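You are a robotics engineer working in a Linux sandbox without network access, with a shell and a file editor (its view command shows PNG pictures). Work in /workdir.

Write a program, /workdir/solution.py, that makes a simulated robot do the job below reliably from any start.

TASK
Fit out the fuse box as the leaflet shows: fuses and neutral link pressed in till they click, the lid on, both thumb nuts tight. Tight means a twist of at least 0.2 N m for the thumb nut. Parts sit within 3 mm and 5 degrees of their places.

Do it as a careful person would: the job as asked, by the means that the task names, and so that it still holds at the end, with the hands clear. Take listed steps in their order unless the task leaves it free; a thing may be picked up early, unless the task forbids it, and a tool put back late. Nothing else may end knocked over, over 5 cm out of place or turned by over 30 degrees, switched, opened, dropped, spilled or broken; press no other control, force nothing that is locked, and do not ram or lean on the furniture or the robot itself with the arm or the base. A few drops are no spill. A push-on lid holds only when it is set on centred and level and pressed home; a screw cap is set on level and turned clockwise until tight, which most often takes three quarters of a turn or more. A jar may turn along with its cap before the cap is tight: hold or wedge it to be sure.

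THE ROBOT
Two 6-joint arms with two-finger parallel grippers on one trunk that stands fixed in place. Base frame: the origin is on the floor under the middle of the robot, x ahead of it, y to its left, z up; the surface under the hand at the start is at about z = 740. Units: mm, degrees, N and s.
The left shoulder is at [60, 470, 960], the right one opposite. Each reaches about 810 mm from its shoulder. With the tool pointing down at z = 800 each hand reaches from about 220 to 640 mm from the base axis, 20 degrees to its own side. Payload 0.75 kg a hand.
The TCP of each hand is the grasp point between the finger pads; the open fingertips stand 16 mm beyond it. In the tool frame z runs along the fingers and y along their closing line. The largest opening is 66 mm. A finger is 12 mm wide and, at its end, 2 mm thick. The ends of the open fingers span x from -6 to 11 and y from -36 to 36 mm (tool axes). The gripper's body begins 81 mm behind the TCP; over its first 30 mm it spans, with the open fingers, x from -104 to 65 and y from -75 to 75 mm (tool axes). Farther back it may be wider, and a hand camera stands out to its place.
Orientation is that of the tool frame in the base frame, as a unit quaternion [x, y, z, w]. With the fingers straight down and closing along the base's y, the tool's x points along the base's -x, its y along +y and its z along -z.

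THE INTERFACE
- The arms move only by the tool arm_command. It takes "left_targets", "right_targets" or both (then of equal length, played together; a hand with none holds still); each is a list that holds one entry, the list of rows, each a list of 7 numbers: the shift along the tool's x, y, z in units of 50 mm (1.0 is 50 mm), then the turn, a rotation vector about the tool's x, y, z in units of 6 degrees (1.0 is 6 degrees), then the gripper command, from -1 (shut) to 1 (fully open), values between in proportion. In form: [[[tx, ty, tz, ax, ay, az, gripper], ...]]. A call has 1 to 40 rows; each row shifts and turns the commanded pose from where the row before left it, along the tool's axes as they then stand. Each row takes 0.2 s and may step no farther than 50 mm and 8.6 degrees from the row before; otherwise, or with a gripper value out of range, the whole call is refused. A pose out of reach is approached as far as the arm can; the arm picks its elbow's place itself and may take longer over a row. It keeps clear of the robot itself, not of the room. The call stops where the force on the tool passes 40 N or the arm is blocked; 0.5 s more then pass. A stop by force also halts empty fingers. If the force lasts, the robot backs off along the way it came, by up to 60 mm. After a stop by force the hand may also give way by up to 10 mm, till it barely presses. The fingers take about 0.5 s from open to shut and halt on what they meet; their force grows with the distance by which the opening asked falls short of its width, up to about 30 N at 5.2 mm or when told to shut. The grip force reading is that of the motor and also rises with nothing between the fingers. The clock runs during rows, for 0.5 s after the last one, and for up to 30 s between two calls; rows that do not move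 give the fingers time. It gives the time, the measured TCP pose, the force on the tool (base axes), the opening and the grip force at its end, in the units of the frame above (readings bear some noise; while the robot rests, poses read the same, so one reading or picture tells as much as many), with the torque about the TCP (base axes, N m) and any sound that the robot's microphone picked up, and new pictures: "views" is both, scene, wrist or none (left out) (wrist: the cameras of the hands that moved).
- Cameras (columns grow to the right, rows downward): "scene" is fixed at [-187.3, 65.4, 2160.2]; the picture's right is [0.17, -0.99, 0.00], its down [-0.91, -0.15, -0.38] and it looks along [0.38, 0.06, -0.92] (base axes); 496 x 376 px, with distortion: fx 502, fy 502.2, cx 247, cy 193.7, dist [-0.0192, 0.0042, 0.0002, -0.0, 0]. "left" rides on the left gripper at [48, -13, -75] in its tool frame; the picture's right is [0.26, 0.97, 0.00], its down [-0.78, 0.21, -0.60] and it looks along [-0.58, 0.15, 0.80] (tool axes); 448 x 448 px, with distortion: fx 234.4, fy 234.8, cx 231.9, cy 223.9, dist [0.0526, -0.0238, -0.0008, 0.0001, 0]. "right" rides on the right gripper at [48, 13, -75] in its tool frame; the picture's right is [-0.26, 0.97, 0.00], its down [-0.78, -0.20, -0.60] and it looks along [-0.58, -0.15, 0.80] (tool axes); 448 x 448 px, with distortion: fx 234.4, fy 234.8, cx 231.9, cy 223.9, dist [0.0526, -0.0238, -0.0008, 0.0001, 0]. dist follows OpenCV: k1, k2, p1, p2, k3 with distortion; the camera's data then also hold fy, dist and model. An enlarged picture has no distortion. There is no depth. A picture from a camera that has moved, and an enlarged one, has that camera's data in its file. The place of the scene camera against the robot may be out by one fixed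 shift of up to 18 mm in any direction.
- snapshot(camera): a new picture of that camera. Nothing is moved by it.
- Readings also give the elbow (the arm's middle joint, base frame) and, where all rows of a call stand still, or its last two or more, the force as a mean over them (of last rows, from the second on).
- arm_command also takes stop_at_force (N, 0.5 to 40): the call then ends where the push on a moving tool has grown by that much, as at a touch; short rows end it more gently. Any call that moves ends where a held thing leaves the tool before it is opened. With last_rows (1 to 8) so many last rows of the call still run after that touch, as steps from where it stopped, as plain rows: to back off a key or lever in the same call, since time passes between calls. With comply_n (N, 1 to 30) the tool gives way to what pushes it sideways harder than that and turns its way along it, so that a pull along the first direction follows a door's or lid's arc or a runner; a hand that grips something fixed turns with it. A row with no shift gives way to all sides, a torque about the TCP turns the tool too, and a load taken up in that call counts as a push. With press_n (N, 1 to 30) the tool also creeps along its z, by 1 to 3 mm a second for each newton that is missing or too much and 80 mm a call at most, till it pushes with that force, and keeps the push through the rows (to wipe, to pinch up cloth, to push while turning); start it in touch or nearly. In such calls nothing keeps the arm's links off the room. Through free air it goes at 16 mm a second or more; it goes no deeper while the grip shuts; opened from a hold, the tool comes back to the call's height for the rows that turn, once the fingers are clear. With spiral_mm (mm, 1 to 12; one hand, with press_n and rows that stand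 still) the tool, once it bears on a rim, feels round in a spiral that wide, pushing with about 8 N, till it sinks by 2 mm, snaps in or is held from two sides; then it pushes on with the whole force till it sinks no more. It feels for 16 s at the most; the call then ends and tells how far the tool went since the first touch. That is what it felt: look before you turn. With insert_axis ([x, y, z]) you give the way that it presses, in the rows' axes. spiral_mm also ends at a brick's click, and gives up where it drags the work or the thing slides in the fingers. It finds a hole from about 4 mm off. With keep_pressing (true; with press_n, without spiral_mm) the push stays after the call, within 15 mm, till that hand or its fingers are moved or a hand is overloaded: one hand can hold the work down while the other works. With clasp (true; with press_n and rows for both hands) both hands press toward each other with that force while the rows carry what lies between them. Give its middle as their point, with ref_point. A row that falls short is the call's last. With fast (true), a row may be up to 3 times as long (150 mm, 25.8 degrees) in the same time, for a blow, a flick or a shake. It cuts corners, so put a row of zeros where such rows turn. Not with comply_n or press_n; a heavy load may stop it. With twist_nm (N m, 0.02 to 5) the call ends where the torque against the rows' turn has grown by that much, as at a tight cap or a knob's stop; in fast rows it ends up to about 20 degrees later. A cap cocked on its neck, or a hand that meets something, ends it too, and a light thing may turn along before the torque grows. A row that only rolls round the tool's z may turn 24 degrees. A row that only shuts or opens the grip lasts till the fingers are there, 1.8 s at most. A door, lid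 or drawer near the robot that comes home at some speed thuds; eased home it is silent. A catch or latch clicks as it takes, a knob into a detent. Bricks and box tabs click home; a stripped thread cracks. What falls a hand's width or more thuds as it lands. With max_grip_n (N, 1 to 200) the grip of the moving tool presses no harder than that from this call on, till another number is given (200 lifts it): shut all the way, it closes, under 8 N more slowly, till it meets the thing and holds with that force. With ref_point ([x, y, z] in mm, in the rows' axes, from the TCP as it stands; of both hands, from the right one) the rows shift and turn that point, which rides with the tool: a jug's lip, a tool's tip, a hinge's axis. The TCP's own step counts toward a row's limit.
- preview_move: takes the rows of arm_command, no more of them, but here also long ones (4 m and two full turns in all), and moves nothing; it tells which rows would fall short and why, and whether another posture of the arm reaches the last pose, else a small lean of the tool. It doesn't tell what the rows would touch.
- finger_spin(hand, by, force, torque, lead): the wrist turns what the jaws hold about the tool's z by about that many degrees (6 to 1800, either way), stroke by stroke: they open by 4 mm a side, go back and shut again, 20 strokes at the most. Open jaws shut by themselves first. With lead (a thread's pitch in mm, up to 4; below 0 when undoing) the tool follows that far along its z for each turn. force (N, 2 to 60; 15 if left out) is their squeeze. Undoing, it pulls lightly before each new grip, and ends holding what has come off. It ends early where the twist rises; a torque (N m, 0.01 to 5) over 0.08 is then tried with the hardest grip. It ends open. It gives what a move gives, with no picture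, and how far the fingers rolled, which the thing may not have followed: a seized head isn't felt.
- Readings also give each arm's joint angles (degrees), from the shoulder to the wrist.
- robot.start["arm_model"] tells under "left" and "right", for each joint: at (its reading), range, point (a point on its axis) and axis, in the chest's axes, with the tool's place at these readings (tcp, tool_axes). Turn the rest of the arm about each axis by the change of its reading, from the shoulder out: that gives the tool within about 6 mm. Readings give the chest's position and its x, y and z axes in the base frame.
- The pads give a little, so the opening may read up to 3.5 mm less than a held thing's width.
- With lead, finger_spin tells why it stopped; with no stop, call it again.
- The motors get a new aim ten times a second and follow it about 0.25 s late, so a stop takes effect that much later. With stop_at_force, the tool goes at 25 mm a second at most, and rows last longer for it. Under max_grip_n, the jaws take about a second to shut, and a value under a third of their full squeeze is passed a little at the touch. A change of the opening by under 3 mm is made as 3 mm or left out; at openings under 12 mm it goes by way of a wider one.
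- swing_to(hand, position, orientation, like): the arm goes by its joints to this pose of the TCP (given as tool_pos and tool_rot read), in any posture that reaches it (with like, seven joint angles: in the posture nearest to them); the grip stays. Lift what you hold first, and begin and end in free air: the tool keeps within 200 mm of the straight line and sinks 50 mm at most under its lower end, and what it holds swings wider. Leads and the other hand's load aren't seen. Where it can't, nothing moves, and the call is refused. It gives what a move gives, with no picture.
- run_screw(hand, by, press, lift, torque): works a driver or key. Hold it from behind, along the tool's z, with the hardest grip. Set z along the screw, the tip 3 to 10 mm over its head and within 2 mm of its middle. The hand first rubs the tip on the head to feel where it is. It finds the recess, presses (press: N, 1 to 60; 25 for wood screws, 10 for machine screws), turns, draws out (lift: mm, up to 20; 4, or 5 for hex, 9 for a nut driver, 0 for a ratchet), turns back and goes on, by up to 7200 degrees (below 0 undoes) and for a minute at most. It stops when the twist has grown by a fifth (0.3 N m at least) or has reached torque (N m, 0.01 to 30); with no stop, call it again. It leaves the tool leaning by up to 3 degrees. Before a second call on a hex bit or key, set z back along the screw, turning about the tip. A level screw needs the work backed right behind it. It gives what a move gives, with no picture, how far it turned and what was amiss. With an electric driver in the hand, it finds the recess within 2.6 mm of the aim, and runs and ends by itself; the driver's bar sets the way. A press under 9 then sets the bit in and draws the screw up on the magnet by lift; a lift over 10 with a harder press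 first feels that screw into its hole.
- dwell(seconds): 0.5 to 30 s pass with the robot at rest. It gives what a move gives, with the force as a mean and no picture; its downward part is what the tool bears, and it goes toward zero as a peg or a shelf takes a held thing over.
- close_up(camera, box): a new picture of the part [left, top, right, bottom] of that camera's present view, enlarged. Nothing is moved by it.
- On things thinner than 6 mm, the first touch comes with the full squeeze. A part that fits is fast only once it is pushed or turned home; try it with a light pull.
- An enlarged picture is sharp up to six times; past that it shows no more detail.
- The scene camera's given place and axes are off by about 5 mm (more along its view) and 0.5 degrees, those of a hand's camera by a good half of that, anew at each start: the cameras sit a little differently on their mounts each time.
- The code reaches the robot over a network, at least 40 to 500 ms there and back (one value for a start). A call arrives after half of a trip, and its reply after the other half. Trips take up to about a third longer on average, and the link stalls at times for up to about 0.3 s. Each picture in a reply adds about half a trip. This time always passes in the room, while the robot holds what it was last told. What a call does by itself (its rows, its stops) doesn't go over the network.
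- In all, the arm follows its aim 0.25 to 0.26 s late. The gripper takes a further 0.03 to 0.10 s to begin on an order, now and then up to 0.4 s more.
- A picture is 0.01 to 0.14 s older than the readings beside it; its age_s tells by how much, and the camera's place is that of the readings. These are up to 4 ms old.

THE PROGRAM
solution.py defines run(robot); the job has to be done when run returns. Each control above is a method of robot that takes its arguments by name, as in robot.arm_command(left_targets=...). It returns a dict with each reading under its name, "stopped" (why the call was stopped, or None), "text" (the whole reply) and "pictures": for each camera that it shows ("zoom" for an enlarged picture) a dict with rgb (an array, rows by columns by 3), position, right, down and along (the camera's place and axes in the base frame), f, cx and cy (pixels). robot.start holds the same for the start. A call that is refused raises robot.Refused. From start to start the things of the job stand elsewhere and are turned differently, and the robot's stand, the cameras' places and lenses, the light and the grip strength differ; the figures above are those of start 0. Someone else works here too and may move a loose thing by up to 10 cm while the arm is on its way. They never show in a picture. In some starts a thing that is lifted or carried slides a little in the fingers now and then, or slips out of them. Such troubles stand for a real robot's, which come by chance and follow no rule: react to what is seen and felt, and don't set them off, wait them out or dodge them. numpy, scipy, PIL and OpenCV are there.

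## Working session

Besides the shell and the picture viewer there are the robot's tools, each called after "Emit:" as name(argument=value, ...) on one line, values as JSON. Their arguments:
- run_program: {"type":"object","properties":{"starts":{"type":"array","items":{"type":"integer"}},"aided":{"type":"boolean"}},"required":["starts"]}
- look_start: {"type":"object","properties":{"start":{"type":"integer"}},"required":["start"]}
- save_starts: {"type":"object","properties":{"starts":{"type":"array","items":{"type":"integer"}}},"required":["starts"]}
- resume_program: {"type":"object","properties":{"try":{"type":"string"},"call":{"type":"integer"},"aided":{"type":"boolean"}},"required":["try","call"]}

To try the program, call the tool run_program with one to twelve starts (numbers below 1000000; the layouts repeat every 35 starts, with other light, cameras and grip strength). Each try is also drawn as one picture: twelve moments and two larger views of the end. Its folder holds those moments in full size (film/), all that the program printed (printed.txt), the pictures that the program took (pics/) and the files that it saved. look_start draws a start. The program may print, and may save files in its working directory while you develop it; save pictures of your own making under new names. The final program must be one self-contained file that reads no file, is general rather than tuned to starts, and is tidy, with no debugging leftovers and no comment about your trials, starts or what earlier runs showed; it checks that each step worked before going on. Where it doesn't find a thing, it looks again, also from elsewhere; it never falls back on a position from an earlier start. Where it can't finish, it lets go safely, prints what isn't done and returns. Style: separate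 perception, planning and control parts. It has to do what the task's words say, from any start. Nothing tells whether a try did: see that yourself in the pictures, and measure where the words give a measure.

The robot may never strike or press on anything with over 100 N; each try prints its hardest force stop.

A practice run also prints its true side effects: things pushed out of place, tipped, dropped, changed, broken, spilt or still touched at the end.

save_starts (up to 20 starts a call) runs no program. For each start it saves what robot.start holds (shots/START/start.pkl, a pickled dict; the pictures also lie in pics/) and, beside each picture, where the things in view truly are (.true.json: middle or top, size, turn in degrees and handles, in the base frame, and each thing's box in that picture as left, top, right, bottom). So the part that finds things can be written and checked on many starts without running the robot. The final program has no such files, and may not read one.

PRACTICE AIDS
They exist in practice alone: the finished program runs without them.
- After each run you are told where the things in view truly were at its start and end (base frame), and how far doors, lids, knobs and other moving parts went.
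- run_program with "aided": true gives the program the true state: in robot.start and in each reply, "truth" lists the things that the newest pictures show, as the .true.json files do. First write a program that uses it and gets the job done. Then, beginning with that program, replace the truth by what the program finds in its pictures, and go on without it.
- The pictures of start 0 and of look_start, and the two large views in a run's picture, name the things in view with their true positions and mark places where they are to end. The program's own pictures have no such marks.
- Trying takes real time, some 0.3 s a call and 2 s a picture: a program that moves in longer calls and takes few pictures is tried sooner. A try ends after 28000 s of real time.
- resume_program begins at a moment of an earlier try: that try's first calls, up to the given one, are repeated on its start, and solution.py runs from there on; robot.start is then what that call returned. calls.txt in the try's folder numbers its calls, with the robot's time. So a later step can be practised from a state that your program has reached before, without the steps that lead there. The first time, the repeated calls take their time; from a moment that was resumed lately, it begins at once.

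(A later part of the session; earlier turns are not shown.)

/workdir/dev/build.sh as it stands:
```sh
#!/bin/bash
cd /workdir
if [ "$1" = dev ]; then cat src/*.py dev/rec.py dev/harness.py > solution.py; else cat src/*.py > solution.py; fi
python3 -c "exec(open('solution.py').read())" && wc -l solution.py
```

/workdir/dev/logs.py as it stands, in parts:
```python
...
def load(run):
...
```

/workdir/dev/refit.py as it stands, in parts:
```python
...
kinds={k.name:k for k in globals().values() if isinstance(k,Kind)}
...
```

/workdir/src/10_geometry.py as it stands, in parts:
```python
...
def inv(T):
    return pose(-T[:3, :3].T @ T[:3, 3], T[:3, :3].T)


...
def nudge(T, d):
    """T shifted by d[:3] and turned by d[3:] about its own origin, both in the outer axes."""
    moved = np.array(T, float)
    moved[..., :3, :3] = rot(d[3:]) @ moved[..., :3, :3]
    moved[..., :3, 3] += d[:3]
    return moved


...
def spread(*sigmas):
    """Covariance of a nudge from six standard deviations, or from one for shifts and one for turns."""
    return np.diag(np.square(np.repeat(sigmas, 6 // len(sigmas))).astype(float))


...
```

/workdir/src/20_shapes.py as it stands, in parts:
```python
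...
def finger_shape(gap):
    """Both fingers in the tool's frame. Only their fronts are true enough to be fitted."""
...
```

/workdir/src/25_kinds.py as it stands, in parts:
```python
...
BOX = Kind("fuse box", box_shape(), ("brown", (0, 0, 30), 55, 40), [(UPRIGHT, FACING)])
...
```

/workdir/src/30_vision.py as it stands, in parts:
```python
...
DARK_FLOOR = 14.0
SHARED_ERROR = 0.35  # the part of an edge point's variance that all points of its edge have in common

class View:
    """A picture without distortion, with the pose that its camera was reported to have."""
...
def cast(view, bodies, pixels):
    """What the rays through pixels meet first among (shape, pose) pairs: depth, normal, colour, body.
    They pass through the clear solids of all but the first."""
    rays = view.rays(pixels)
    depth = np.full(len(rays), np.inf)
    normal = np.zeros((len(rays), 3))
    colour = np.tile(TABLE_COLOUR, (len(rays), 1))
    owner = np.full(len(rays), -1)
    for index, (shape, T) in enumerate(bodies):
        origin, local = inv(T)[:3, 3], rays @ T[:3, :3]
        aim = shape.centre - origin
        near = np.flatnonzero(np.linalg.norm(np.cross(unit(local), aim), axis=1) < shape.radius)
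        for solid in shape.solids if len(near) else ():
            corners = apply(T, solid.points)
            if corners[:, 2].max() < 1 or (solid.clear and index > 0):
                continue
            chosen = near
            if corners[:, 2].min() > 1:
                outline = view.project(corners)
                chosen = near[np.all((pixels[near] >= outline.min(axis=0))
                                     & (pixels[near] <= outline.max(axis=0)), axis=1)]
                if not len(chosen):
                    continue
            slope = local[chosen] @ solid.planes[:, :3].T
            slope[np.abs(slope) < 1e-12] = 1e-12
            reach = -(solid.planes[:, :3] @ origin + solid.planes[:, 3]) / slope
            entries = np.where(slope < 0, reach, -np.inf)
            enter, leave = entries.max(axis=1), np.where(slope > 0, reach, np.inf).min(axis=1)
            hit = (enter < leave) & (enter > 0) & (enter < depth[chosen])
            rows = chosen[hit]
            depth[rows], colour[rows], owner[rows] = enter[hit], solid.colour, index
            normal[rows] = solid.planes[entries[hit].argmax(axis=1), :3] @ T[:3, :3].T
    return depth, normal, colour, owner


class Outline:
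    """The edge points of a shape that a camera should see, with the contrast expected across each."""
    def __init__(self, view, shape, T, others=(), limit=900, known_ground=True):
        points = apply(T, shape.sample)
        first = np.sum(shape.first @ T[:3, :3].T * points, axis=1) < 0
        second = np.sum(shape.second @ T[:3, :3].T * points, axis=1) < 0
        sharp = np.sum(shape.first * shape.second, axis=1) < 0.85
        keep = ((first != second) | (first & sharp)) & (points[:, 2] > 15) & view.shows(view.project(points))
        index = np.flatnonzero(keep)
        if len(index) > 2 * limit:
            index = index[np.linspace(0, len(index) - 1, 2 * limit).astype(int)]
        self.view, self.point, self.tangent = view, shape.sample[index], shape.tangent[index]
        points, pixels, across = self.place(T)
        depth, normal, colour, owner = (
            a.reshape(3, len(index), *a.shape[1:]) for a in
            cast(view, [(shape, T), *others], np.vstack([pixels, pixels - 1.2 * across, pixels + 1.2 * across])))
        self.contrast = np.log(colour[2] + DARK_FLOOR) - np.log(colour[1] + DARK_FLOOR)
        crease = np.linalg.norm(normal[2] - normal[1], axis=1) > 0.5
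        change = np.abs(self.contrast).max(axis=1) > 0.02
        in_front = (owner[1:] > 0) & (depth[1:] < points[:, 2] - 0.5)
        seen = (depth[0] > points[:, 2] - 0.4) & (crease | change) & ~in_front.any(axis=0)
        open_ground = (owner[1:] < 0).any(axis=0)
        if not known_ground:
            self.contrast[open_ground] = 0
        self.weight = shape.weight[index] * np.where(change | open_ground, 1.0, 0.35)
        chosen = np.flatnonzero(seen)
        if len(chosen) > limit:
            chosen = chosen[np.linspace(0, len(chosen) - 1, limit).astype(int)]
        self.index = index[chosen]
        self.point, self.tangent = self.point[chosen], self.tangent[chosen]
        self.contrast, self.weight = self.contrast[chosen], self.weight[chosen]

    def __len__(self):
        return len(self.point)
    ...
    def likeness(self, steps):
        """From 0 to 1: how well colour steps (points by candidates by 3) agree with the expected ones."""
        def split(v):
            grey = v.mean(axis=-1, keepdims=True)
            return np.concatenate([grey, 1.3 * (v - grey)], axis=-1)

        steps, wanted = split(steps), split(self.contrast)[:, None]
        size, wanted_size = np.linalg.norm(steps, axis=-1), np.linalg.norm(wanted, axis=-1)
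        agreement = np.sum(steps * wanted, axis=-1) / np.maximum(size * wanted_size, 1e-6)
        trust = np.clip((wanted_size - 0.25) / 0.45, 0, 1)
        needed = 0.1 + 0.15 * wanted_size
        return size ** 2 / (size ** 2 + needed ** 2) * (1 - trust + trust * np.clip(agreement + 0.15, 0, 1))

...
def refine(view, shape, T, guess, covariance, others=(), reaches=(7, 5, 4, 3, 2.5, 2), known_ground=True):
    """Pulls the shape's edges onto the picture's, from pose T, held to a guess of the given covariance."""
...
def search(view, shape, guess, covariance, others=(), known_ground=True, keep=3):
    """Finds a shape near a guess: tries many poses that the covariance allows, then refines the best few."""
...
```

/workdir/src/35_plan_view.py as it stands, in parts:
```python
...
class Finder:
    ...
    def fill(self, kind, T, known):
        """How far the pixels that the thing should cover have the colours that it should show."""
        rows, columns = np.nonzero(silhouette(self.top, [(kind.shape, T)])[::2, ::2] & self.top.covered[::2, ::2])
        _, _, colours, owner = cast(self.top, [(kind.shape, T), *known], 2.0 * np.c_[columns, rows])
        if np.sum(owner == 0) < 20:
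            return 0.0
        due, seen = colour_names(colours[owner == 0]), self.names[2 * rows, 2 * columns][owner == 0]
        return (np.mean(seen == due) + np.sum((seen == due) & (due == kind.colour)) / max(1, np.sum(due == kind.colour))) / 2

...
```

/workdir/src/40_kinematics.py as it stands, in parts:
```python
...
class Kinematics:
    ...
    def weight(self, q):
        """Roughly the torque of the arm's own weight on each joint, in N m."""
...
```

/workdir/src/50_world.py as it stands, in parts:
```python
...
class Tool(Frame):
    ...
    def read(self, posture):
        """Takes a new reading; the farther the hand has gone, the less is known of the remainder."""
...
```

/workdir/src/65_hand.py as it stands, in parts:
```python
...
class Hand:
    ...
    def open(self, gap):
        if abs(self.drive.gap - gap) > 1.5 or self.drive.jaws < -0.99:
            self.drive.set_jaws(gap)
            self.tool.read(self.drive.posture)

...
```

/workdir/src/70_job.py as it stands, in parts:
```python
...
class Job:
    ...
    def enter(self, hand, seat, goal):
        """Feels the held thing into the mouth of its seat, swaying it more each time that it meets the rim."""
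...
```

```bash
cd /workdir; cat src/65_hand.py src/70_job.py
```

```text
# =====================================================================================
# Control, second layer: a hand that goes to true poses and looks at things.
# =====================================================================================

class Hand:
    def __init__(self, robot, side, world):
        self.robot, self.side, self.world = robot, side, world
        self.drive = Drive(robot, side)
        self.tool = Tool(world.belief, self.drive.kinematics, self.drive.posture)
        self.mount = inv(self.drive.tool) @ View(robot.start["pictures"][side]).pose
        self.camera = Frame(world.belief, self.mount, spread(2.5, 0.4), self.tool)
        self.load, self.grip, self.parked = None, None, False

    @property
    def pose(self):
        return self.tool.pose

    def bulk(self):
        """Points of the gripper and its load, in the tool's frame."""
        points = GRIPPER.points(self.drive.gap)
        return points if self.load is None else np.vstack([points, apply(self.load.local, self.load.kind.hull)])

    def carry(self, thing, grip=None):
        self.load, self.grip = thing, grip or self.grip
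        self.drive.burden = thing.kind.weight if thing else 0.0

    def follow(self, path, pushes=None):
        if not np.isfinite(path).all():
            raise Trouble("out of reach")
        self.parked = False
        try:
            self.drive.follow(path, pushes)
        finally:
            self.tool.read(self.drive.posture)

    def trace(self, poses, pushes=None):
        """Goes through poses, a row each. With pushes, which may be zero, it expects to be held back."""
        path = self.tool.reading_for(np.array(poses))
        if np.abs(np.diff(np.vstack([self.drive.posture, path]), axis=0)).max() > 25:
            raise Trouble("the wrist would flip")
        self.follow(path, pushes)

    def line(self, T, step=6.0, push=None, least=1):
        """Goes straight to a pose; a downward push grows on the way."""
        start = self.pose
        change = between(start, T)
        count = int(max(np.linalg.norm(change[:3]) / step, np.linalg.norm(change[3:]) / 4, least - 1)) + 1
        self.trace([nudge(start, change * (k + 1) / count) for k in range(count)],
                   None if push is None else np.linspace(self.drive.push, -push * EZ, count + 1)[1:])

    def settle(self, T, within, tries=3):
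        """Goes to a pose in free air, again and again until it is there."""
        for _ in range(tries):
            miss = between(self.pose, T)
            if np.linalg.norm(miss * (1, 1, 0.4, 0.5, 0.5, 0.5)) < within:
                break
            self.line(T)

    def above(self, T):
        return self.pose[2, 3] - T[2, 3]

    def lower(self, T, stride=18.0):
        """Goes down onto a pose in stages. Tells whether the way was free."""
        stages = max(1, int(round(self.above(T) / stride)))
        for left in np.linspace(self.above(T), 0, stages + 1)[1:]:
            self.line(shift(z=left) @ T, 5.0)
            if self.above(T) - left > 5:
                return False
        return True

    def feel_in(self, T, along, sway, drag):
        """Goes down past a pose at which the load may meet a rim, swaying mainly along a direction."""
        phase = np.linspace(0, 4 * np.pi, 17)[1:, None]
        sides = np.sin(phase) * along + 0.3 * np.sin(0.5 * phase) * np.cross(EZ, along)
        sides = np.vstack([sides, np.zeros((2, 3))])
        heights = np.r_[np.linspace(1, -4.5, 16), -6.5, -8.5]
        self.trace([pose(sway * side + height * EZ) @ T for side, height in zip(sides, heights)], drag * sides)

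    def ease(self):
        """Takes the push off and stays."""
        self.line(self.pose, push=0, least=3)

    def open(self, gap):
        if abs(self.drive.gap - gap) > 1.5 or self.drive.jaws < -0.99:
            self.drive.set_jaws(gap)
            self.tool.read(self.drive.posture)

    def shut(self):
        self.drive.set_jaws(0)
        self.tool.read(self.drive.posture)
        return self.drive.gap

    def holds(self):
        return self.drive.gap > max(self.grip.width - 6, 0.3)

    def spin(self, degrees, torque, pitch):
        """Screws on what the fingers hold; they end open."""
        self.drive.command, self.drive.jaws = None, 1.0
        reply = self.drive.take(self.robot.finger_spin(hand=self.side, by=degrees, force=20, torque=torque, lead=pitch))
        self.drive.jaws = 2 * self.drive.gap / FULL_GAP - 1
        self.tool.read(self.drive.posture)
        return reply

    def picture(self):
        view = View(self.robot.snapshot(camera=self.side)["pictures"][self.side])
        posture = self.drive.kinematics.inverse(view.pose @ inv(self.mount))
        if np.abs(posture - self.drive.posture).max() < 2:
            self.drive.posture = posture
            self.tool.read(posture)
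        view.pose = self.camera.pose
        view.hidden = silhouette(view, [(finger_shape(self.drive.gap), inv(self.camera.local))], 8)
        return view

    def fingers(self):
        return finger_shape(self.drive.gap), self.pose


# =====================================================================================
# The job: the leaflet's steps, each done, checked and, if need be, done again.
# =====================================================================================

ON_TABLE, IN_HAND, IN_SEAT = spread(9, 9, 0.2, 0.2, 0.2, 12), spread(3, 1, 4, 3, 8, 3), spread(2, 2, 6, 3, 3, 2)
PRESS = 26.0


class Job:
    def __init__(self, robot):
        self.robot, self.world = robot, World()
        self.hands = {side: Hand(robot, side, self.world) for side in SIDES}
        self.planner = Planner(self.world, {side: hand.drive.kinematics for side, hand in self.hands.items()})
        self.done = []

    # ---- getting about

    def travel(self, hand, T, terrain):
        last = hand.tool.reading_for(T) + hand.tool.offsets
        if not np.isfinite(last).all():
            raise Trouble("out of reach")
        path = self.planner.path(hand.side, hand.drive.posture + hand.tool.offsets, last, hand.bulk(), terrain)
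        hand.follow(path - hand.tool.offsets)

    def clear_above(self, hand, T, terrain):
        """The pose, raised until the hand and its load have room all round."""
        poses = np.array([shift(z=rise) @ T for rise in range(0, 150, 5)])
        poses = poses[np.isfinite(hand.tool.reading_for(poses)[:, 2])]
        if not len(poses):
            raise Trouble("out of reach")
        return poses[np.argmax(np.minimum(terrain.level(poses, hand.bulk()), 4))]

    def park(self, hand):
        """Takes a hand out to its side, clear of the other arm and of the scene camera's view."""
        if not hand.parked:
            sign = 1 if hand.side == "left" else -1
            arm = hand.drive.kinematics
            q = arm.inverse(pose((220, 760 * sign, 1100), rot(60 * sign * EZ) @ DOWN))
            q[5] = np.clip(hand.drive.posture[5], -90, 90)
            self.travel(hand, arm.forward(q), self.planner.terrain([hand.load]))
            hand.parked = True

    def other(self, hand):
        return self.hands[SIDES[hand.side == "left"]]

    # ---- looking

    def fingers(self):
        return [hand.fingers() for hand in self.hands.values() if not hand.parked]

    def look(self, hand, thing, leeway):
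        """Takes a picture and updates the box and a thing from it. Tells whether the thing was seen."""
        view = hand.picture()
        self.world.observe(view, hand.camera, self.world.box, self.fingers())
        return self.world.observe(view, hand.camera, thing, self.fingers(), leeway)

    def examine(self, hand, thing):
        """Has a close look at a thing that is to be picked up. Tells whether it lies as was thought."""
        world, view, before = self.world, hand.picture(), thing.pose
        world.observe(view, hand.camera, world.box, self.fingers())
        fit = world.locate(view, hand.camera, thing, self.fingers(), ON_TABLE)
        if fit.support < SURE and thing.parent is None and world.recognise(view, hand.camera, thing, self.fingers(), fit):
            return False
        if fit.count < FEW_POINTS or fit.support < SEEN:
            raise Trouble(f"the {thing.kind.name} isn't where it was")
        world.update(view, hand.camera, thing, fit, ON_TABLE)
        for other in world.things:
            gap = np.linalg.norm((other.pose - thing.pose)[:2, 3]) - other.shape.radius - thing.shape.radius
            if other.known and other is not thing and other.kind.grips and other.seat is None and gap < 15:
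                world.observe(view, hand.camera, other, self.fingers())
        return np.linalg.norm(between(before, thing.pose)) < 14

    def overhead_view(self):
        """The table from above, joined from enlarged pictures of the scene camera."""
        whole = View(self.robot.snapshot(camera="scene")["pictures"]["scene"])
        points = np.array([(x, y, TABLE_Z) for x in range(200, 741, 20) for y in range(-470, 771, 20)])
        pixels = whole.project(apply(inv(whole.pose), points))
        pixels, size = pixels[whole.shows(pixels, 0)], whole.size * whole.f / 1500
        views = [whole]
        for left in np.arange(pixels[:, 0].min(), pixels[:, 0].max(), size[0] - 3):
            rows = pixels[(pixels[:, 0] >= left) & (pixels[:, 0] < left + size[0]), 1]
            for upper in np.arange(rows.min(), rows.max(), size[1] - 3):
                corner = np.minimum((left, upper), whole.size - size)
                reply = self.robot.close_up(camera="scene", box=np.r_[corner, corner + size].astype(int).tolist())
                views.append(View(reply["pictures"]["zoom"]))
        return top_view(views)

    def survey(self):
        """Checks from above that the loose things are where they were, and finds those that aren't."""
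        world = self.world
        for hand in self.hands.values():
            self.park(hand)
        top = self.overhead_view()
        if world.table is None:
            world.overhead.put(None, top.pose, spread(12, 0.5))
        top.pose = world.overhead.pose
        for thing in world.things:
            if thing.known and thing.parent is None and thing is not world.box:
                thing.known = world.observe(top, world.overhead, thing, leeway=ON_TABLE) is not False
        finder = world.discover(top, world.overhead)
        if world.table is None:
            corners = top.rays(cv2.convexHull(cv2.findNonZero(finder.table))[:, 0]) * top.f
            world.table = apply(top.pose, corners)[:, :2].astype(np.float32)

    def calibrate(self, hand, thing, looks):
        """Ties a hand, its camera and the scene camera together by looking at a thing from several sides."""
        self.park(self.other(hand))
        terrain, rolls = self.planner.terrain(), []
        for T in self.planner.viewpoints(hand.side, hand.mount, apply(thing.pose, thing.shape.centre), 270, terrain):
            roll = hand.tool.reading_for(T)[5]
            if len(rolls) < looks and all(abs(roll - other) > 70 for other in rolls):
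                rolls.append(roll)
                hand.open(FULL_GAP - 15 * len(rolls))
                self.travel(hand, T, terrain)
                view, fingers = hand.picture(), hand.fingers()
                fit = self.world.match(view, hand.camera, hand.tool, fingers[0], ())
                if fit.support > SEEN:
                    self.world.accept(view, hand.camera, hand.tool, fingers[0], fit)
                self.world.observe(view, hand.camera, thing, [hand.fingers()])
                for near in self.world.things:
                    if near.known and near is not thing and near.kind is not LEAFLET:
                        self.world.observe(view, hand.camera, near, [hand.fingers()])

    # ---- handling

    def take(self, hand, thing, grip):
        """Picks a thing up. Returns with an empty hand if it doesn't lie as the plan supposed."""
        self.park(self.other(hand))
        terrain = self.planner.terrain()
        hand.open(grip.to_take)
        self.travel(hand, self.clear_above(hand, shift(z=25) @ thing.pose @ grip.pose @ shift(z=-55), terrain), terrain)
        if not self.examine(hand, thing):
            return
        top = apply(thing.pose, thing.shape.points)[:, 2].max()
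        rise = top + 9 - apply(thing.pose @ grip.pose, TIP)[2]
        hand.line(shift(z=rise) @ thing.pose @ grip.pose, 12.0)
        if not self.examine(hand, thing):
            return self.withdraw(hand)
        hand.settle(shift(z=rise) @ thing.pose @ grip.pose, 2.0)
        if not hand.lower(thing.pose @ grip.pose):
            raise Trouble(f"something is in the way of the fingers at the {thing.kind.name}")
        hand.settle(thing.pose @ grip.pose, 1.3, 2)
        self.grasp(hand, thing, grip)
        self.withdraw(hand)

    def grasp(self, hand, thing, grip):
        """Shuts the fingers on a thing, which they centre and square up."""
        offset = between(inv(grip.pose), inv(hand.pose) @ thing.pose)
        if not -5 < hand.shut() - grip.width < 2.5 or hand.drive.gap < 0.3:
            raise Trouble(f"the fingers didn't close on the {thing.kind.name}")
        thing.put(hand.tool, nudge(inv(grip.pose), offset * (1, 0, 1, 0, 1, 0)), spread(1.0, 0.6, 1.0, 1.5, 2.0, 1.2))
        hand.carry(thing, grip)

    def check_load(self, hand):
        """Looks at how the thing sits in the fingers now."""
        thing = hand.load
        if not hand.holds():
            raise Trouble(f"the {thing.kind.name} has left the fingers")
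        thing.doubt(spread(0.3, 0.1, 0.3, 0.2, 0.6, 0.2))
        return self.look(hand, thing, IN_HAND)

    def release(self, hand, gap, parent):
        thing = hand.load
        thing.ride(parent)
        hand.carry(None)
        hand.open(gap)
        return thing

    def withdraw(self, hand):
        """Lifts the hand straight up until it has room."""
        hand.line(self.clear_above(hand, shift(z=20) @ hand.pose, self.planner.terrain([hand.load])), 8.0)

    def put_down(self, hand, target):
        """Sets the held thing down on the table."""
        thing = hand.load
        terrain = self.planner.terrain([thing])
        self.travel(hand, self.clear_above(hand, shift(z=30) @ target @ inv(thing.local), terrain), terrain)
        self.check_load(hand)
        T = target @ inv(thing.local)
        if not hand.lower(shift(z=6) @ T, 22.0):
            raise Trouble("the place on the table isn't free")
        hand.line(shift(z=-3.5) @ T, 2.5, 0)
        self.release(hand, hand.grip.to_take, None)
        thing.doubt(spread(1.5, 1.5, 3, 4, 4, 2))
        thing.rest()
        self.withdraw(hand)

    def hand_over(self, giver, move):
        """Passes the held thing to the other hand."""
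        thing, taker, grip = giver.load, self.other(giver), move.onward
        self.travel(giver, move.target @ inv(thing.local), self.planner.terrain([thing]))
        self.check_load(giver)
        giver.settle(move.target @ inv(thing.local), 3.0)
        taker.open(grip.to_take + 6)
        terrain = self.planner.terrain(more=[(GRIPPER.solids(giver.drive.gap), giver.pose)])
        self.travel(taker, thing.pose @ grip.pose @ shift(z=-75), terrain)
        for back in (28, 0):
            if not self.look(taker, thing, IN_HAND):
                raise Trouble(f"the {thing.kind.name} can't be seen in the other hand")
            taker.line(thing.pose @ grip.pose @ shift(z=-back), 9.0)
        taker.settle(thing.pose @ grip.pose, 1.2)
        self.grasp(taker, thing, grip)
        giver.carry(None)
        giver.open(20)
        giver.line(giver.pose @ shift(z=-70), 12.0)
        self.park(giver)

    def fit(self, hand, seat, target):
        """Brings the held thing into its seat."""
        thing, box = hand.load, self.world.box
        local = min((seat.pose @ twin for twin in thing.kind.twins),
                    key=lambda T: np.linalg.norm(between(box.pose @ T, target)[3:]))

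        def goal(rise=0.0):
            return shift(z=rise) @ box.pose @ local @ inv(thing.local)

        terrain = self.planner.terrain([thing])
        self.travel(hand, self.clear_above(hand, goal(seat.entry + 20), terrain), terrain)
        self.check_load(hand)
        hand.settle(goal(max(hand.above(goal()), seat.entry + 12)), 4.0)
        if not hand.lower(goal(seat.entry + 5), 30.0):
            raise Trouble(f"something is in the way over the {seat.name}'s seat")
        self.check_load(hand)
        hand.settle(goal(seat.entry + 4), 1.2)
        if thing.kind is NUT:
            return self.screw_on(hand, seat, goal)
        self.enter(hand, seat, goal)
        clicks = hand.drive.clicks
        hand.line(goal(-1), 2.5, PRESS, 8)
        hand.ease()
        self.check_load(hand)
        miss = between(local, inv(box.pose) @ thing.pose)
        print(seat.name, "held", np.round(miss, 1), hand.drive.clicks - clicks)
        if miss[2] > 3 or np.abs(miss[3:]).max() > 5:
            raise Trouble(f"the {thing.kind.name} didn't go home")
        self.release(hand, hand.grip.to_leave, box)
        thing.doubt(spread(0.7, 1.0))
        self.withdraw(hand)
        self.look(hand, thing, IN_SEAT)
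        thing.seat = seat
        print(seat.name, np.round(between(local, thing.local), 1))

    def enter(self, hand, seat, goal):
        """Feels the held thing into the mouth of its seat, swaying it more each time that it meets the rim."""
        along, rim = unit(hand.load.pose[:3, 0] * (1, 1, 0)), seat.entry
        for count in range(5):
            hand.feel_in(goal(rim), along * (-1) ** count, max(seat.sway, 2.5 * (count > 0)) + 0.5 * count, 0.5 * count)
            if hand.above(goal()) < seat.entry - 5:
                return
            rim = hand.above(goal())
            hand.line(goal(rim + 3), push=0, least=2)
        raise Trouble(f"the {hand.load.kind.name} didn't enter")

    def screw_on(self, hand, seat, goal):
        hand.line(goal(seat.entry - 6), 2.0, 0)
        for _ in range(4):
            reply = hand.spin(720, 0.3, 1.0)
            print(reply["stopped"], [line for line in reply["text"].split("\n") if not line.startswith(("left_", "right_", "chest"))])
            if reply["stopped"]:
                break
        thing = self.release(hand, hand.grip.to_take, self.world.box)
        thing.doubt(IN_SEAT)
        self.withdraw(hand)
        self.look(hand, thing, IN_SEAT)
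        thing.seat = seat
        print(seat.name, np.round(between(seat.pose, thing.local), 1))

    def recover(self):
        """Gets the hands free after a step went wrong, and takes stock."""
        for hand in self.hands.values():
            if hand.parked:
                continue
            if hand.load and not hand.holds():
                hand.load.known = False
                hand.load.ride(None)
                hand.carry(None)
            if hand.load is None and hand.drive.jaws < -0.99:
                hand.open(max(hand.drive.gap + 7, 14))
            self.withdraw(hand)
        if not any(hand.load for hand in self.hands.values()):
            self.survey()

    # ---- the steps

    def choose(self, seat):
        """The thing that is easiest to bring to a seat, and the first move."""
        held = {hand.load: (hand.side, hand.grip) for hand in self.hands.values() if hand.load}
        options = [(self.planner.next_move(thing, seat, self.planner.terrain([thing]), held.get(thing)), thing)
                   for thing in held or self.world.all(seat.kind) if thing.known and thing.seat is None]
        options = [option for option in options if option[0]]
        if not options:
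            raise Trouble(f"no way to bring a {seat.kind.name} to its seat")
        return min(options, key=lambda option: option[0].cost)

    def carry(self, seat, thing, move):
        hand = self.hands[move.side]
        if hand.load is None:
            self.take(hand, thing, move.grip)
        if hand.load is None:
            return
        if move.final:
            self.fit(hand, seat, move.target)
        elif move.onward:
            self.hand_over(hand, move)
        else:
            self.put_down(hand, move.target)

    def fill(self, seat):
        """Brings a thing into a seat. Tells whether that worked."""
        setbacks, upset = 0, False
        while not any(thing.seat is seat for thing in self.world.things):
            try:
                if upset:
                    self.recover()
                upset = False
                move, thing = self.choose(seat)
                self.carry(seat, thing, move)
            except Trouble as trouble:
                print(f"{seat.name}: {trouble}")
                setbacks, upset = setbacks + 1, True
                if setbacks > 3:
                    return False
        return True

    def work(self):
        if self.world.table is None:
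            self.survey()
            self.calibrate(self.hands["right"], self.world.rack, 2)
            self.calibrate(self.hands["left"], self.world.box, 3)
        for seat in itertools.chain(*STEPS):
            if seat not in self.done:
                if not self.fill(seat):
                    return
                self.done.append(seat)


def run(robot):
    Job(robot).work()
```

```bash
cd /workdir; cat dev/harness.py dev/rec.py dev/core.py dev/show.py dev/err.py dev/t12.py dev/logs.py
```

```text
# ---------------------------------------------------------------- development harness
import time as _time, glob as _glob, traceback as _tb, json as _json, os as _os
np.set_printoptions(precision=1, suppress=True, linewidth=170)
_G = globals()
def _constants():
    c = {'class:' + k: v for k, v in _G.items() if isinstance(v, type) and v.__module__ == Job.__module__}
    for k, v in _G.items():
        if isinstance(v, Kind):
            c['kind:' + k] = v; c['shape:' + k] = v.shape
            for i, g in enumerate(v.grips): c[f'grip:{k}:{i}'] = g
    for s in itertools.chain(*STEPS): c['seat:' + s.name] = s
    return c
def _save(job, path):
    ids = {id(v): k for k, v in _constants().items()}; ids[id(job.robot)] = 'robot'
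    class P(_pickle.Pickler):
        def persistent_id(self, o): return ids.get(id(o))
    for h in job.hands.values(): h.drive.reply = {k: v for k, v in h.drive.reply.items() if k != 'pictures'}
    with open(path, 'wb') as f: P(f).dump(job)
def _load(path, robot):
    c = _constants(); c['robot'] = robot
    class U(_pickle.Unpickler):
        def persistent_load(self, k): return c[k]
    with open(path, 'rb') as f: return U(f).load()
_S = dict(robot=None, log=None, t0=0, job=None)
def _say(*a):
    print(f"{_S['robot'].n:4d} {_time.time() - _S['t0']:5.0f}s", *a, file=_S['log'], flush=True)
def _wrap(cls, name, before=None, after=None):
    if not hasattr(cls, name): return
    fn = getattr(cls, name)
    def w(*a, **k):
        if before: before(*a, **k)
        r = fn(*a, **k)
        if after: after(r, *a, **k)
        return r
    setattr(cls, name, w)
def _name(world, frame):
    return f'{frame.kind.name}#{world.things.index(frame)}' if isinstance(frame, Thing) else 'fingers'
def _after_match(fit, world, view, camera, frame, shape, others, leeway=None, *a, **k):
    if fit.count < 8: return
    guess = frame.seen_from(camera)[0]; d = between(guess, fit.pose); R = camera.pose[:3, :3]
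    _S['robot'].note('match', name=_name(world, frame), guess=guess, fit=fit.pose, support=fit.support, count=fit.count, camera=camera.pose,
                     things=[(t.kind.name, t.pose) for t in world.things if t.known], tools={s: (h.pose, h.drive.gap) for s, h in _S['job'].hands.items()})
    _say(f"      see{'+' if leeway is not None else ' '} {_name(world, frame):18s} sup {fit.support:.2f} n {fit.count:3d} d", np.r_[R @ d[:3], R @ d[3:]])
def _ck(job, *a, **k):
    r = _S['robot']
    r.dwell(seconds=0.5)
    _save(job, f"ck_{r.n}_{r.clock:.1f}.pkl")
def _lean(T): return int(round(np.sign(T[2, 0]) * angle(T[:3, 2], -EZ)))
def _after_follow(r, hand, path, push=None):
    push = None if push is None else push[-1]
    d = hand.drive; e = between(d.kinematics.forward(path[-1]), d.tool); rep = d.reply
    snd = [l for l in rep['text'].split('\n') if any(w in l.lower() for w in ('sound', 'click', 'thud', 'crack', 'hear'))]
    _say(f"    {hand.side[0]} rows {len(path):2d} at", hand.pose[:3, 3], 'miss', e, 'F', np.array(rep[hand.side + '_force']), f'gap {d.gap:.1f}', '' if push is None else f'push {push}', snd or '')
_wrap(World, 'match', after=_after_match)
_wrap(Hand, 'follow', after=_after_follow)
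_wrap(Hand, 'shut', after=lambda r, h: _say('   shut', r))
for _n in ('choose', 'survey', 'fit', 'hand_over', 'screw_on'): _wrap(Job, _n, before=_ck if _n in ('choose',) else None)
for _n in ('survey', 'calibrate', 'put_down', 'hand_over', 'withdraw', 'park', 'recover', 'screw_on', 'enter', 'inspect', 'release'):
    _wrap(Job, _n, before=(lambda n: lambda job, *a, **k: _say('  ' + n, *[x.side for x in a if isinstance(x, Hand)]))(_n))
_wrap(Job, 'take', before=lambda job, hand, thing, grip: _say('TAKE', hand.side, _name(job.world, thing), apply(thing.pose, thing.shape.centre), 'width', grip.width, 'lean', _lean(thing.pose @ grip.pose), 'q', hand.tool.reading_for(thing.pose @ grip.pose)))
_wrap(Job, 'fit', before=lambda job, hand, seat, target: _say('FIT', hand.side, seat.name, 'lean', _lean(target @ hand.grip.pose), 'q', hand.tool.reading_for(target @ hand.grip.pose), 'offsets', hand.tool.offsets))
_wrap(Trouble, '__init__', before=lambda e, *a: _say('TROUBLE', *a))
def run(robot):
    robot = _Rec(robot); _S.update(robot=robot, log=open('dev.txt', 'w'), t0=_time.time())
    try:
        if robot.start['clock'] > 1:
            f = sorted(_glob.glob(f"/workdir/runs/*/ck_*_{robot.start['clock']:.1f}.pkl"))
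            cfg = _json.load(open('/workdir/dev/cfg.json')) if _os.path.exists('/workdir/dev/cfg.json') else {}
            f = f[-1] if f else cfg['ck']
            job = _load(f, robot); robot.n = int(f.split('ck_')[1].split('_')[0]); _say('resumed', f)
        else:
            job = Job(robot)
        _S['job'] = job
        cfg = _json.load(open('/workdir/dev/cfg.json')) if _os.path.exists('/workdir/dev/cfg.json') else {}
        _st = _os.getcwd().split('start')[-1]
        only = cfg.get('only', {}).get(_st)
        if only: job.done = [s for s in itertools.chain(*STEPS) if not any(o in s.name for o in only)]
        if cfg.get('script'): exec(open(cfg['script']).read(), dict(_G, job=job, robot=robot))
        else: job.work()
    except Exception:
        _say(_tb.format_exc()); print(_tb.format_exc()[-600:])
    print('calls', robot.n, 'real %.0f s' % (_time.time() - _S['t0']), 'cpu %.0f s' % _time.process_time())

# ---------------------------------------------------------------- development recorder
import pickle as _pickle
class _Rec:
    def __init__(self, robot):
        self._r = robot
        self.start = robot.start
        self.Refused = robot.Refused
        self._f = open('log.pkl', 'wb')
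        self.n = 0
        self._dump('start', {}, robot.start)
    def _dump(self, name, kw, rep):
        out = dict(rep); self.clock = rep.get('clock', getattr(self, '__dict__').get('clock', 0))
        if rep.get('pictures'):
            import cv2
            out['pictures'] = {k: {a: (cv2.imencode('.jpg', b[..., ::-1], [1, 97, cv2.IMWRITE_JPEG_SAMPLING_FACTOR, cv2.IMWRITE_JPEG_SAMPLING_FACTOR_444])[1] if a == 'rgb' else b) for a, b in v.items()} for k, v in rep['pictures'].items()}
        _pickle.dump((self.n, name, kw, out), self._f); self._f.flush()
    def note(self, tag, **kw):
        _pickle.dump((self.n, 'note:' + tag, kw, {}), self._f); self._f.flush()
    def __getattr__(self, name):
        fn = getattr(self._r, name)
        def call(**kw):
            self.n += 1
            rep = fn(**kw)
            self._dump(name, kw, rep)
            return rep
        return call
import glob, sys, os
sys.path.insert(0,'/workdir/dev')
for _f in sorted(glob.glob('/workdir/src/*.py')):
    exec(compile(open(_f).read(), _f, 'exec'))
from logs import load, pic
import json, pickle
from PIL import Image
np.set_printoptions(precision=2, suppress=True, linewidth=170)
def ldpic(f):
    f=f[:-4] if f.endswith('.png') else f
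    if not f.startswith('/'): 
        r,n=f.split('/'); f=sorted(glob.glob(f'/workdir/runs/{r}*/pics/{n}*.png'))[0][:-4]
    z=json.load(open(f+'.json')); z['rgb']=np.array(Image.open(f+'.png').convert('RGB')); return z
def overlay(view, items, scale=1.5, gain=1.0, text=None, others=None):
    im=cv2.resize(np.clip(view.rgb*float(gain),0,255).astype(np.uint8),None,fx=scale,fy=scale,interpolation=cv2.INTER_CUBIC)
    for k,(shape,T) in enumerate(items):
        o=Outline(view,shape,T,items[:k]+items[k+1:]+list(others or []),3000)
        if not len(o): continue
        _,px,ac=o.place(T); off,q=o.measure(T,3)
        for p,a,e,qq in zip(px,ac,off,q):
            p=(p+0.5)*scale-0.5
            cv2.circle(im,(int(p[0]*16),int(p[1]*16)),12,(0,255,0) if abs(e)<1.5 and qq>0.3 else (255,0,255),-1,cv2.LINE_AA,4)
    if text: cv2.putText(im,text,(4,16),0,0.5,(255,255,0),1,cv2.LINE_AA)
    return im
def grid(ims,cols,out='/workdir/tmp/a.png'):
    w=max(i.shape[1] for i in ims); h=max(i.shape[0] for i in ims); rows=(len(ims)+cols-1)//cols
    S=np.zeros((h*rows,w*cols,3),np.uint8)
    for k,i in enumerate(ims): S[k//cols*h:k//cols*h+i.shape[0],k%cols*w:k%cols*w+i.shape[1]]=i
    Image.fromarray(S).save(out)
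def bundle(make, p, free, obs, poses, priors=None, reaches=(6,4,3,2,2), psig=3.0, known_ground=True, verbose=True):
    """obs: list of dict(view, g=pose index, arg=make argument, others, pre=fixed transform before pose, post=after). priors: {g:(T,cov)}"""
    from scipy.spatial import cKDTree
    p=dict(p); poses=list(poses); n=len(free); p0=dict(p); priors=priors or {}
    for reach in reaches:
        cache={}
        blocks=[]
        for ob in obs:
            arg=ob.get('arg'); mk=(lambda q:make(q)) if arg is None else (lambda q:make(q,arg))
            if arg not in cache:
                sh=mk(p); Ds=[]
                for k in free:
                    a=mk({**p,k:p[k]+0.02})
                    d,ix=cKDTree(np.c_[a.sample,a.first+a.second]).query(np.c_[sh.sample,sh.first+sh.second])
                    D=a.sample[ix]-sh.sample; D-=np.sum(D*sh.tangent,1)[:,None]*sh.tangent; D[np.linalg.norm(D,axis=1)>0.3]=0; Ds.append(D)
                cache[arg]=sh,Ds
            sh,Ds=cache[arg]; v=ob['view']; pre=ob.get('pre',np.eye(4)); T=pre@poses[ob['g']]
            o=Outline(v,sh,T,ob.get('others',()),4000,known_ground)
            if len(o)<8: continue
            off,q=o.measure(T,reach*ob.get('rs',1)); J=o.jacobian(T)@reframe(pre[:3,:3]); _,px,ac=o.place(T)
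            Jp=np.array([np.sum((v.project(apply(T,o.point+D[o.index]))-px)*ac,1)/0.02 for D in Ds]).reshape(n,len(o)).T
            blocks.append((ob['g'],off,q*o.weight*ob.get('w',1),J,Jp,ob.get('rs',1)))
        m=n+6*len(poses); x=np.zeros(m)
        for sc in (reach,0.5*reach,0.35*reach,0.35*reach):
            H=np.diag(np.r_[np.full(n,1/psig**2),np.tile(np.repeat(1/np.square([30,10.]),3),len(poses))]); g=np.zeros(m)
            g[:n]=np.array([p0[k]-p[k] for k in free])/psig**2
            for i,(T0,cov) in priors.items():
                ix=n+6*i+np.arange(6); I=np.linalg.inv(cov); H[np.ix_(ix,ix)]+=I; g[ix]-=I@between(T0,poses[i])
            for i,off,w,J,Jp,rs in blocks:
                ix=np.r_[np.arange(n),n+6*i+np.arange(6)]; A=np.c_[Jp,J]
                w=w/(1+((off-A@x[ix])/sc/rs)**2)**2
                H[np.ix_(ix,ix)]+=A.T*w@A; g[ix]+=A.T@(w*off)
            x=np.linalg.solve(H,g)
        for j,k in enumerate(free): p[k]+=x[j]
        poses=[nudge(T,x[n+6*i:n+6*i+6]) for i,T in enumerate(poses)]
    sd=np.sqrt(np.diag(np.linalg.inv(H)))[:n]
    if verbose: print(', '.join(f'{k}={p[k]:.2f}'+(f'(±{s:.1f})' if s>0.15 else '') for k,s in zip(free,sd)))
    return p,poses
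def tool(r,side): return pose(r[side+'_tool_pos'],Rotation.from_quat(r[side+'_tool_rot']).as_matrix())
"""show.py RUN CALL[,CALL..] [scale] [x0 y0 x1 y1] : hand-camera pictures with the fitted models; prints truth"""
from core import *
run=sys.argv[1]; calls=[int(c) for c in sys.argv[2].split(',')]; sc=float(sys.argv[3]) if len(sys.argv)>3 else 1.5
crop=[int(v) for v in sys.argv[4:8]] if len(sys.argv)>7 else None
L=load(run); kinds={k.name:k for k in globals().values() if isinstance(k,Kind)}
ims=[]
for c in calls:
    rep=[r for n,name,kw,r in L if n==c and r.get('pictures')][0]
    v=View(pic(list(rep['pictures'].values())[0]))
    notes=[kw for n,name,kw,r in L if n==c and name=='note:match']
    items={}
    for kw in notes:
        nm=kw['name'].split('#')[0]
        if nm!='fingers': items[kw['name']]=(kinds[nm].shape,kw['fit'])
    oth=[]
    if notes:
        kw=notes[-1]; oth=[(finger_shape(g),inv(kw['camera'])@T) for T,g in kw['tools'].values()]
    for raw in ((True,False) if os.environ.get('RAW') else (False,)):
        im=overlay(v,[] if raw else list(items.values()),sc,float(os.environ.get('GAIN',1.2)),str(c),oth)
        if crop: im=im[int(crop[1]*sc):int(crop[3]*sc),int(crop[0]*sc):int(crop[2]*sc)]
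        ims.append(im)
grid(ims,int(os.environ.get('COLS',2)))
"""err.py RUN [name]: error of things relative to the box (belief before the picture, and the picture's own fit) against truth"""
from core import *
run=sys.argv[1]; pat=sys.argv[2] if len(sys.argv)>2 else ''
L=load(run); kinds={k.name:k for k in globals().values() if isinstance(k,Kind)}
tn={'fuse':'blade fuse','green cover':'terminal cover','yellow cover':'terminal cover','lid':'box lid'}
truth=None; by=None; wh=None
for n,name,kw,r in L:
    if 'truth' in r:
        truth=r['truth']
        ys=sorted(t['centre'][1] for t in truth if t['name']=='partition')
        if by is None and len(ys)==3: by=round((ys[1]+237)/50)*50
    if r.get('pictures'): wh=list(r['pictures'])[0]
    if name=='note:match' and wh in('left','right') and pat in kw['name']:
        nm=kw['name'].split('#')[0]
        if nm in('fingers','fuse box','rack','leaflet') or kw['support']<0.4: continue
        box=[T for k,T in kw['things'] if k=='fuse box'][0]
        c=kinds[nm].shape.centre
        g=apply(inv(box)@kw['camera']@kw['guess'],c); f=apply(inv(box)@kw['camera']@kw['fit'],c)
        cand=[np.array(t['centre'])-(423.5,by,740) for t in truth if t['name']==tn.get(nm,nm)]
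        if not cand: continue
        t=min(cand,key=lambda t:np.linalg.norm(t-f))
        ray=unit((kw['camera']@kw['fit'])[:3,3]-kw['camera'][:3,3])
        if n>30: print(n,wh[0],f"{kw['name']:18s} {kw['support']:.2f}",'truth',t,'guess err',np.round(g-t,1),'fit err',np.round(f-t,1),'ray',np.round(ray,1),int(np.linalg.norm(kw['fit'][:3,3])))
from refit import *
# box seen through the lid
L=load('011_start8'); ims=[]
for c in (48,52,71):
    rep=[r for n,name,kw,r in L if n==c and r.get('pictures')][0]; v=View(pic(rep['pictures']['left']))
    kw=[kw for n,name,kw,r in L if n==c and name=='note:match'][0]; into=inv(kw['camera'])
    box=[T for k,T in kw['things'] if k=='fuse box'][0]
    oth=[(kinds[k].shape,into@T) for k,T in kw['things'] if k!='fuse box']+[(finger_shape(g),into@T) for T,g in kw['tools'].values()]
    f=search(v,BOX.shape,into@box,spread(2,0.7),oth); d=between(into@box,f.pose); R=kw['camera'][:3,:3]
    print(c,f.support,f.count,R@d[:3],R@d[3:]); ims.append(overlay(v,[(BOX.shape,f.pose)],1.6,1.0,others=oth))
# re-identify the fuse
L=load('011_start1'); rep=[r for n,name,kw,r in L if n==35 and r.get('pictures')][0]; v=View(pic(rep['pictures']['left']))
kw=[kw for n,name,kw,r in L if n==35 and name=='note:match'][0]; v.pose=kw['camera']; into=inv(v.pose); T,g=kw['tools']['left']
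v.hidden=silhouette(v,[(finger_shape(g),into@T)],8)
me=kw['camera']@kw['guess']; oth=[(kinds[k].shape,T) for k,T in kw['things'] if np.abs(T-me).max()>1e-3]
import time; t=time.time(); top=top_view([v]); T=Finder(top).find([FUSE],oth)[0]; print(T,time.time()-t)
f=refine(v,FUSE.shape,into@T,into@T,spread(2,2),[(s,into@P) for s,P in oth]); print(f.support)
ims.append(overlay(v,[(FUSE.shape,f.pose)],1.6)); ims[-1][cv2.resize(v.hidden.astype(np.uint8),ims[-1].shape[:2])>0,0]+=40
grid(ims,2)
import pickle, cv2, glob, numpy as np
def load(run):
    if not run.startswith('/'):
        run = (glob.glob(f'/workdir/runs/{run}') or sorted(glob.glob(f'/workdir/runs/{run}*')))[-1]
    out=[]
    with open(run+'/log.pkl','rb') as f:
        while True:
            try: out.append(pickle.load(f))
            except EOFError: break
    return out
def pic(p):
    p=dict(p)
    if p['rgb'].ndim<3: p['rgb']=cv2.imdecode(p['rgb'],1)[...,::-1].copy()
    return p
```

```bash
cd /workdir; python3 - <<'E'
import re
p='src/30_vision.py'; s=open(p).read()
s=s.replace('''SHARED_ERROR = 0.35''','''VEIL = 2.6  # how much a clear lid weakens the contrasts behind it
SHARED_ERROR = 0.35''')
s=s.replace('''    """What the rays through pixels meet first among (shape, pose) pairs: depth, normal, colour, body.
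    They pass through the clear solids of all but the first."""
    rays = view.rays(pixels)
    depth = np.full(len(rays), np.inf)
''','''    """What the rays through pixels meet first among (shape, pose) pairs: depth, normal, colour, body, and
    whether it is veiled. They pass through the clear solids of all but the first."""
    rays = view.rays(pixels)
    depth, veil = np.full((2, len(rays)), np.inf)
''')
s=s.replace('''            if corners[:, 2].max() < 1 or (solid.clear and index > 0):
''','''            if corners[:, 2].max() < 1:
''')
s=s.replace('''            rows = chosen[hit]
            depth[rows], colour''','''            rows = chosen[hit]
            if solid.clear and index > 0:
                veil[rows] = enter[hit]
                continue
            depth[rows], colour''')
s=s.replace("    return depth, normal, colour, owner\n","    return depth, normal, colour, owner, veil < depth\n")
s=s.replace("        depth, normal, colour, owner = (\n","        depth, normal, colour, owner, veiled = (\n")
s=s.replace('''        self.contrast, self.weight = self.contrast[chosen], self.weight[chosen]
''','''        self.contrast, self.weight = self.contrast[chosen], self.weight[chosen]
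        self.gain = np.where(veiled[0, chosen], VEIL, 1.0)
''')
s=s.replace("steps, wanted = split(steps), split(self.contrast)[:, None]","steps, wanted = split(steps * self.gain[:, None, None]), split(self.contrast)[:, None]")
open(p,'w').write(s)
p='src/35_plan_view.py'; s=open(p).read()
s=s.replace("_, _, colours, owner = cast(self.top, [(kind.shape, T), *known], 2.0 * np.c_[columns, rows])","colours, owner = cast(self.top, [(kind.shape, T), *known], 2.0 * np.c_[columns, rows])[2:4]")
open(p,'w').write(s)
E
cd dev; python3 t12.py
cat > t13.py <<'E'
from refit import *
L=load('011_start8')
for VEIL in (1,2,3,4,6):
  import core; core.VEIL=VEIL
  out=[]
  for c in (48,52,71):
    rep=[r for n,name,kw,r in L if n==c and r.get('pictures')][0]; v=View(pic(rep['pictures']['left']))
    kw=[kw for n,name,kw,r in L if n==c and name=='note:match'][0]; into=inv(kw['camera'])
    box=[T for k,T in kw['things'] if k=='fuse box'][0]
    oth=[(kinds[k].shape,into@T) for k,T in kw['things'] if k!='fuse box']+[(finger_shape(g),into@T) for T,g in kw['tools'].values()]
    f=search(v,BOX.shape,into@box,spread(2,0.7),oth)
    o=Outline(v,BOX.shape,f.pose,oth)
    rng=np.random.default_rng(0)
    wrong=[refine(v,BOX.shape,T,T,spread(1,0.3),oth).support for T in (nudge(f.pose,np.r_[rng.normal(size=3)*10,0,0,0]) for _ in range(6))]
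    out.append(f'{f.support:.2f} veiled {np.mean(o.gain>1):.2f} wrong {np.round(wrong,2)}')
  print(VEIL,*out,sep=' | ')
E
python3 t13.py
```

```text
48 0.47998563465583743 900 [ 1.25 -0.8   0.31] [-0.14  0.08 -0.  ]
52 0.4583833656331498 804 [ 1.52 -1.02  0.41] [-0.17  0.06 -0.07]
71 0.4045460801914584 900 [ 1.47 -0.64  0.38] [-0.05  0.03 -0.05]
[[ -0.19   0.    -0.98 300.42]
 [ -0.98   0.     0.19 217.2 ]
 [  0.     1.     0.   753.45]
 [  0.     0.     0.     1.  ]] 1.1781566143035889
0.6751095405725928
1 | 0.23 veiled 0.00 wrong [0.14 0.14 0.08 0.09 0.07 0.04] | 0.21 veiled 0.00 wrong [0.12 0.11 0.08 0.09 0.05 0.05] | 0.17 veiled 0.00 wrong [0.1  0.09 0.08 0.07 0.06 0.05]
2 | 0.41 veiled 1.00 wrong [0.29 0.3  0.15 0.17 0.12 0.1 ] | 0.39 veiled 1.00 wrong [0.24 0.27 0.14 0.16 0.12 0.11] | 0.34 veiled 1.00 wrong [0.22 0.24 0.15 0.14 0.12 0.1 ]
3 | 0.52 veiled 1.00 wrong [0.38 0.39 0.2  0.21 0.16 0.13] | 0.49 veiled 1.00 wrong [0.34 0.34 0.19 0.22 0.19 0.15] | 0.44 veiled 1.00 wrong [0.3  0.32 0.2  0.2  0.17 0.13]
4 | 0.58 veiled 1.00 wrong [0.42 0.44 0.23 0.24 0.18 0.15] | 0.56 veiled 1.00 wrong [0.39 0.39 0.23 0.25 0.22 0.18] | 0.50 veiled 1.00 wrong [0.35 0.38 0.23 0.22 0.18 0.16]
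6 | 0.64 veiled 1.00 wrong [0.48 0.5  0.27 0.28 0.22 0.2 ] | 0.63 veiled 1.00 wrong [0.45 0.45 0.27 0.3  0.27 0.22] | 0.57 veiled 1.00 wrong [0.44 0.45 0.27 0.26 0.22 0.2 ]
```

```bash
cd /workdir; grep -n "VEIL" src/*.py; sed -i 's/^VEIL = 2.6/VEIL = 2.3/' src/30_vision.py; echo '{"only": {"0": ["grommet"], "1": ["fuse","link"], "2": ["partition","cover"], "8": ["lid","nut"]}}' > dev/cfg.json; dev/build.sh dev
```

```text
src/30_vision.py:10:VEIL = 2.6  # how much a clear lid weakens the contrasts behind it
src/30_vision.py:126:        self.gain = np.where(veiled[0, chosen], VEIL, 1.0)
2095 solution.py
```

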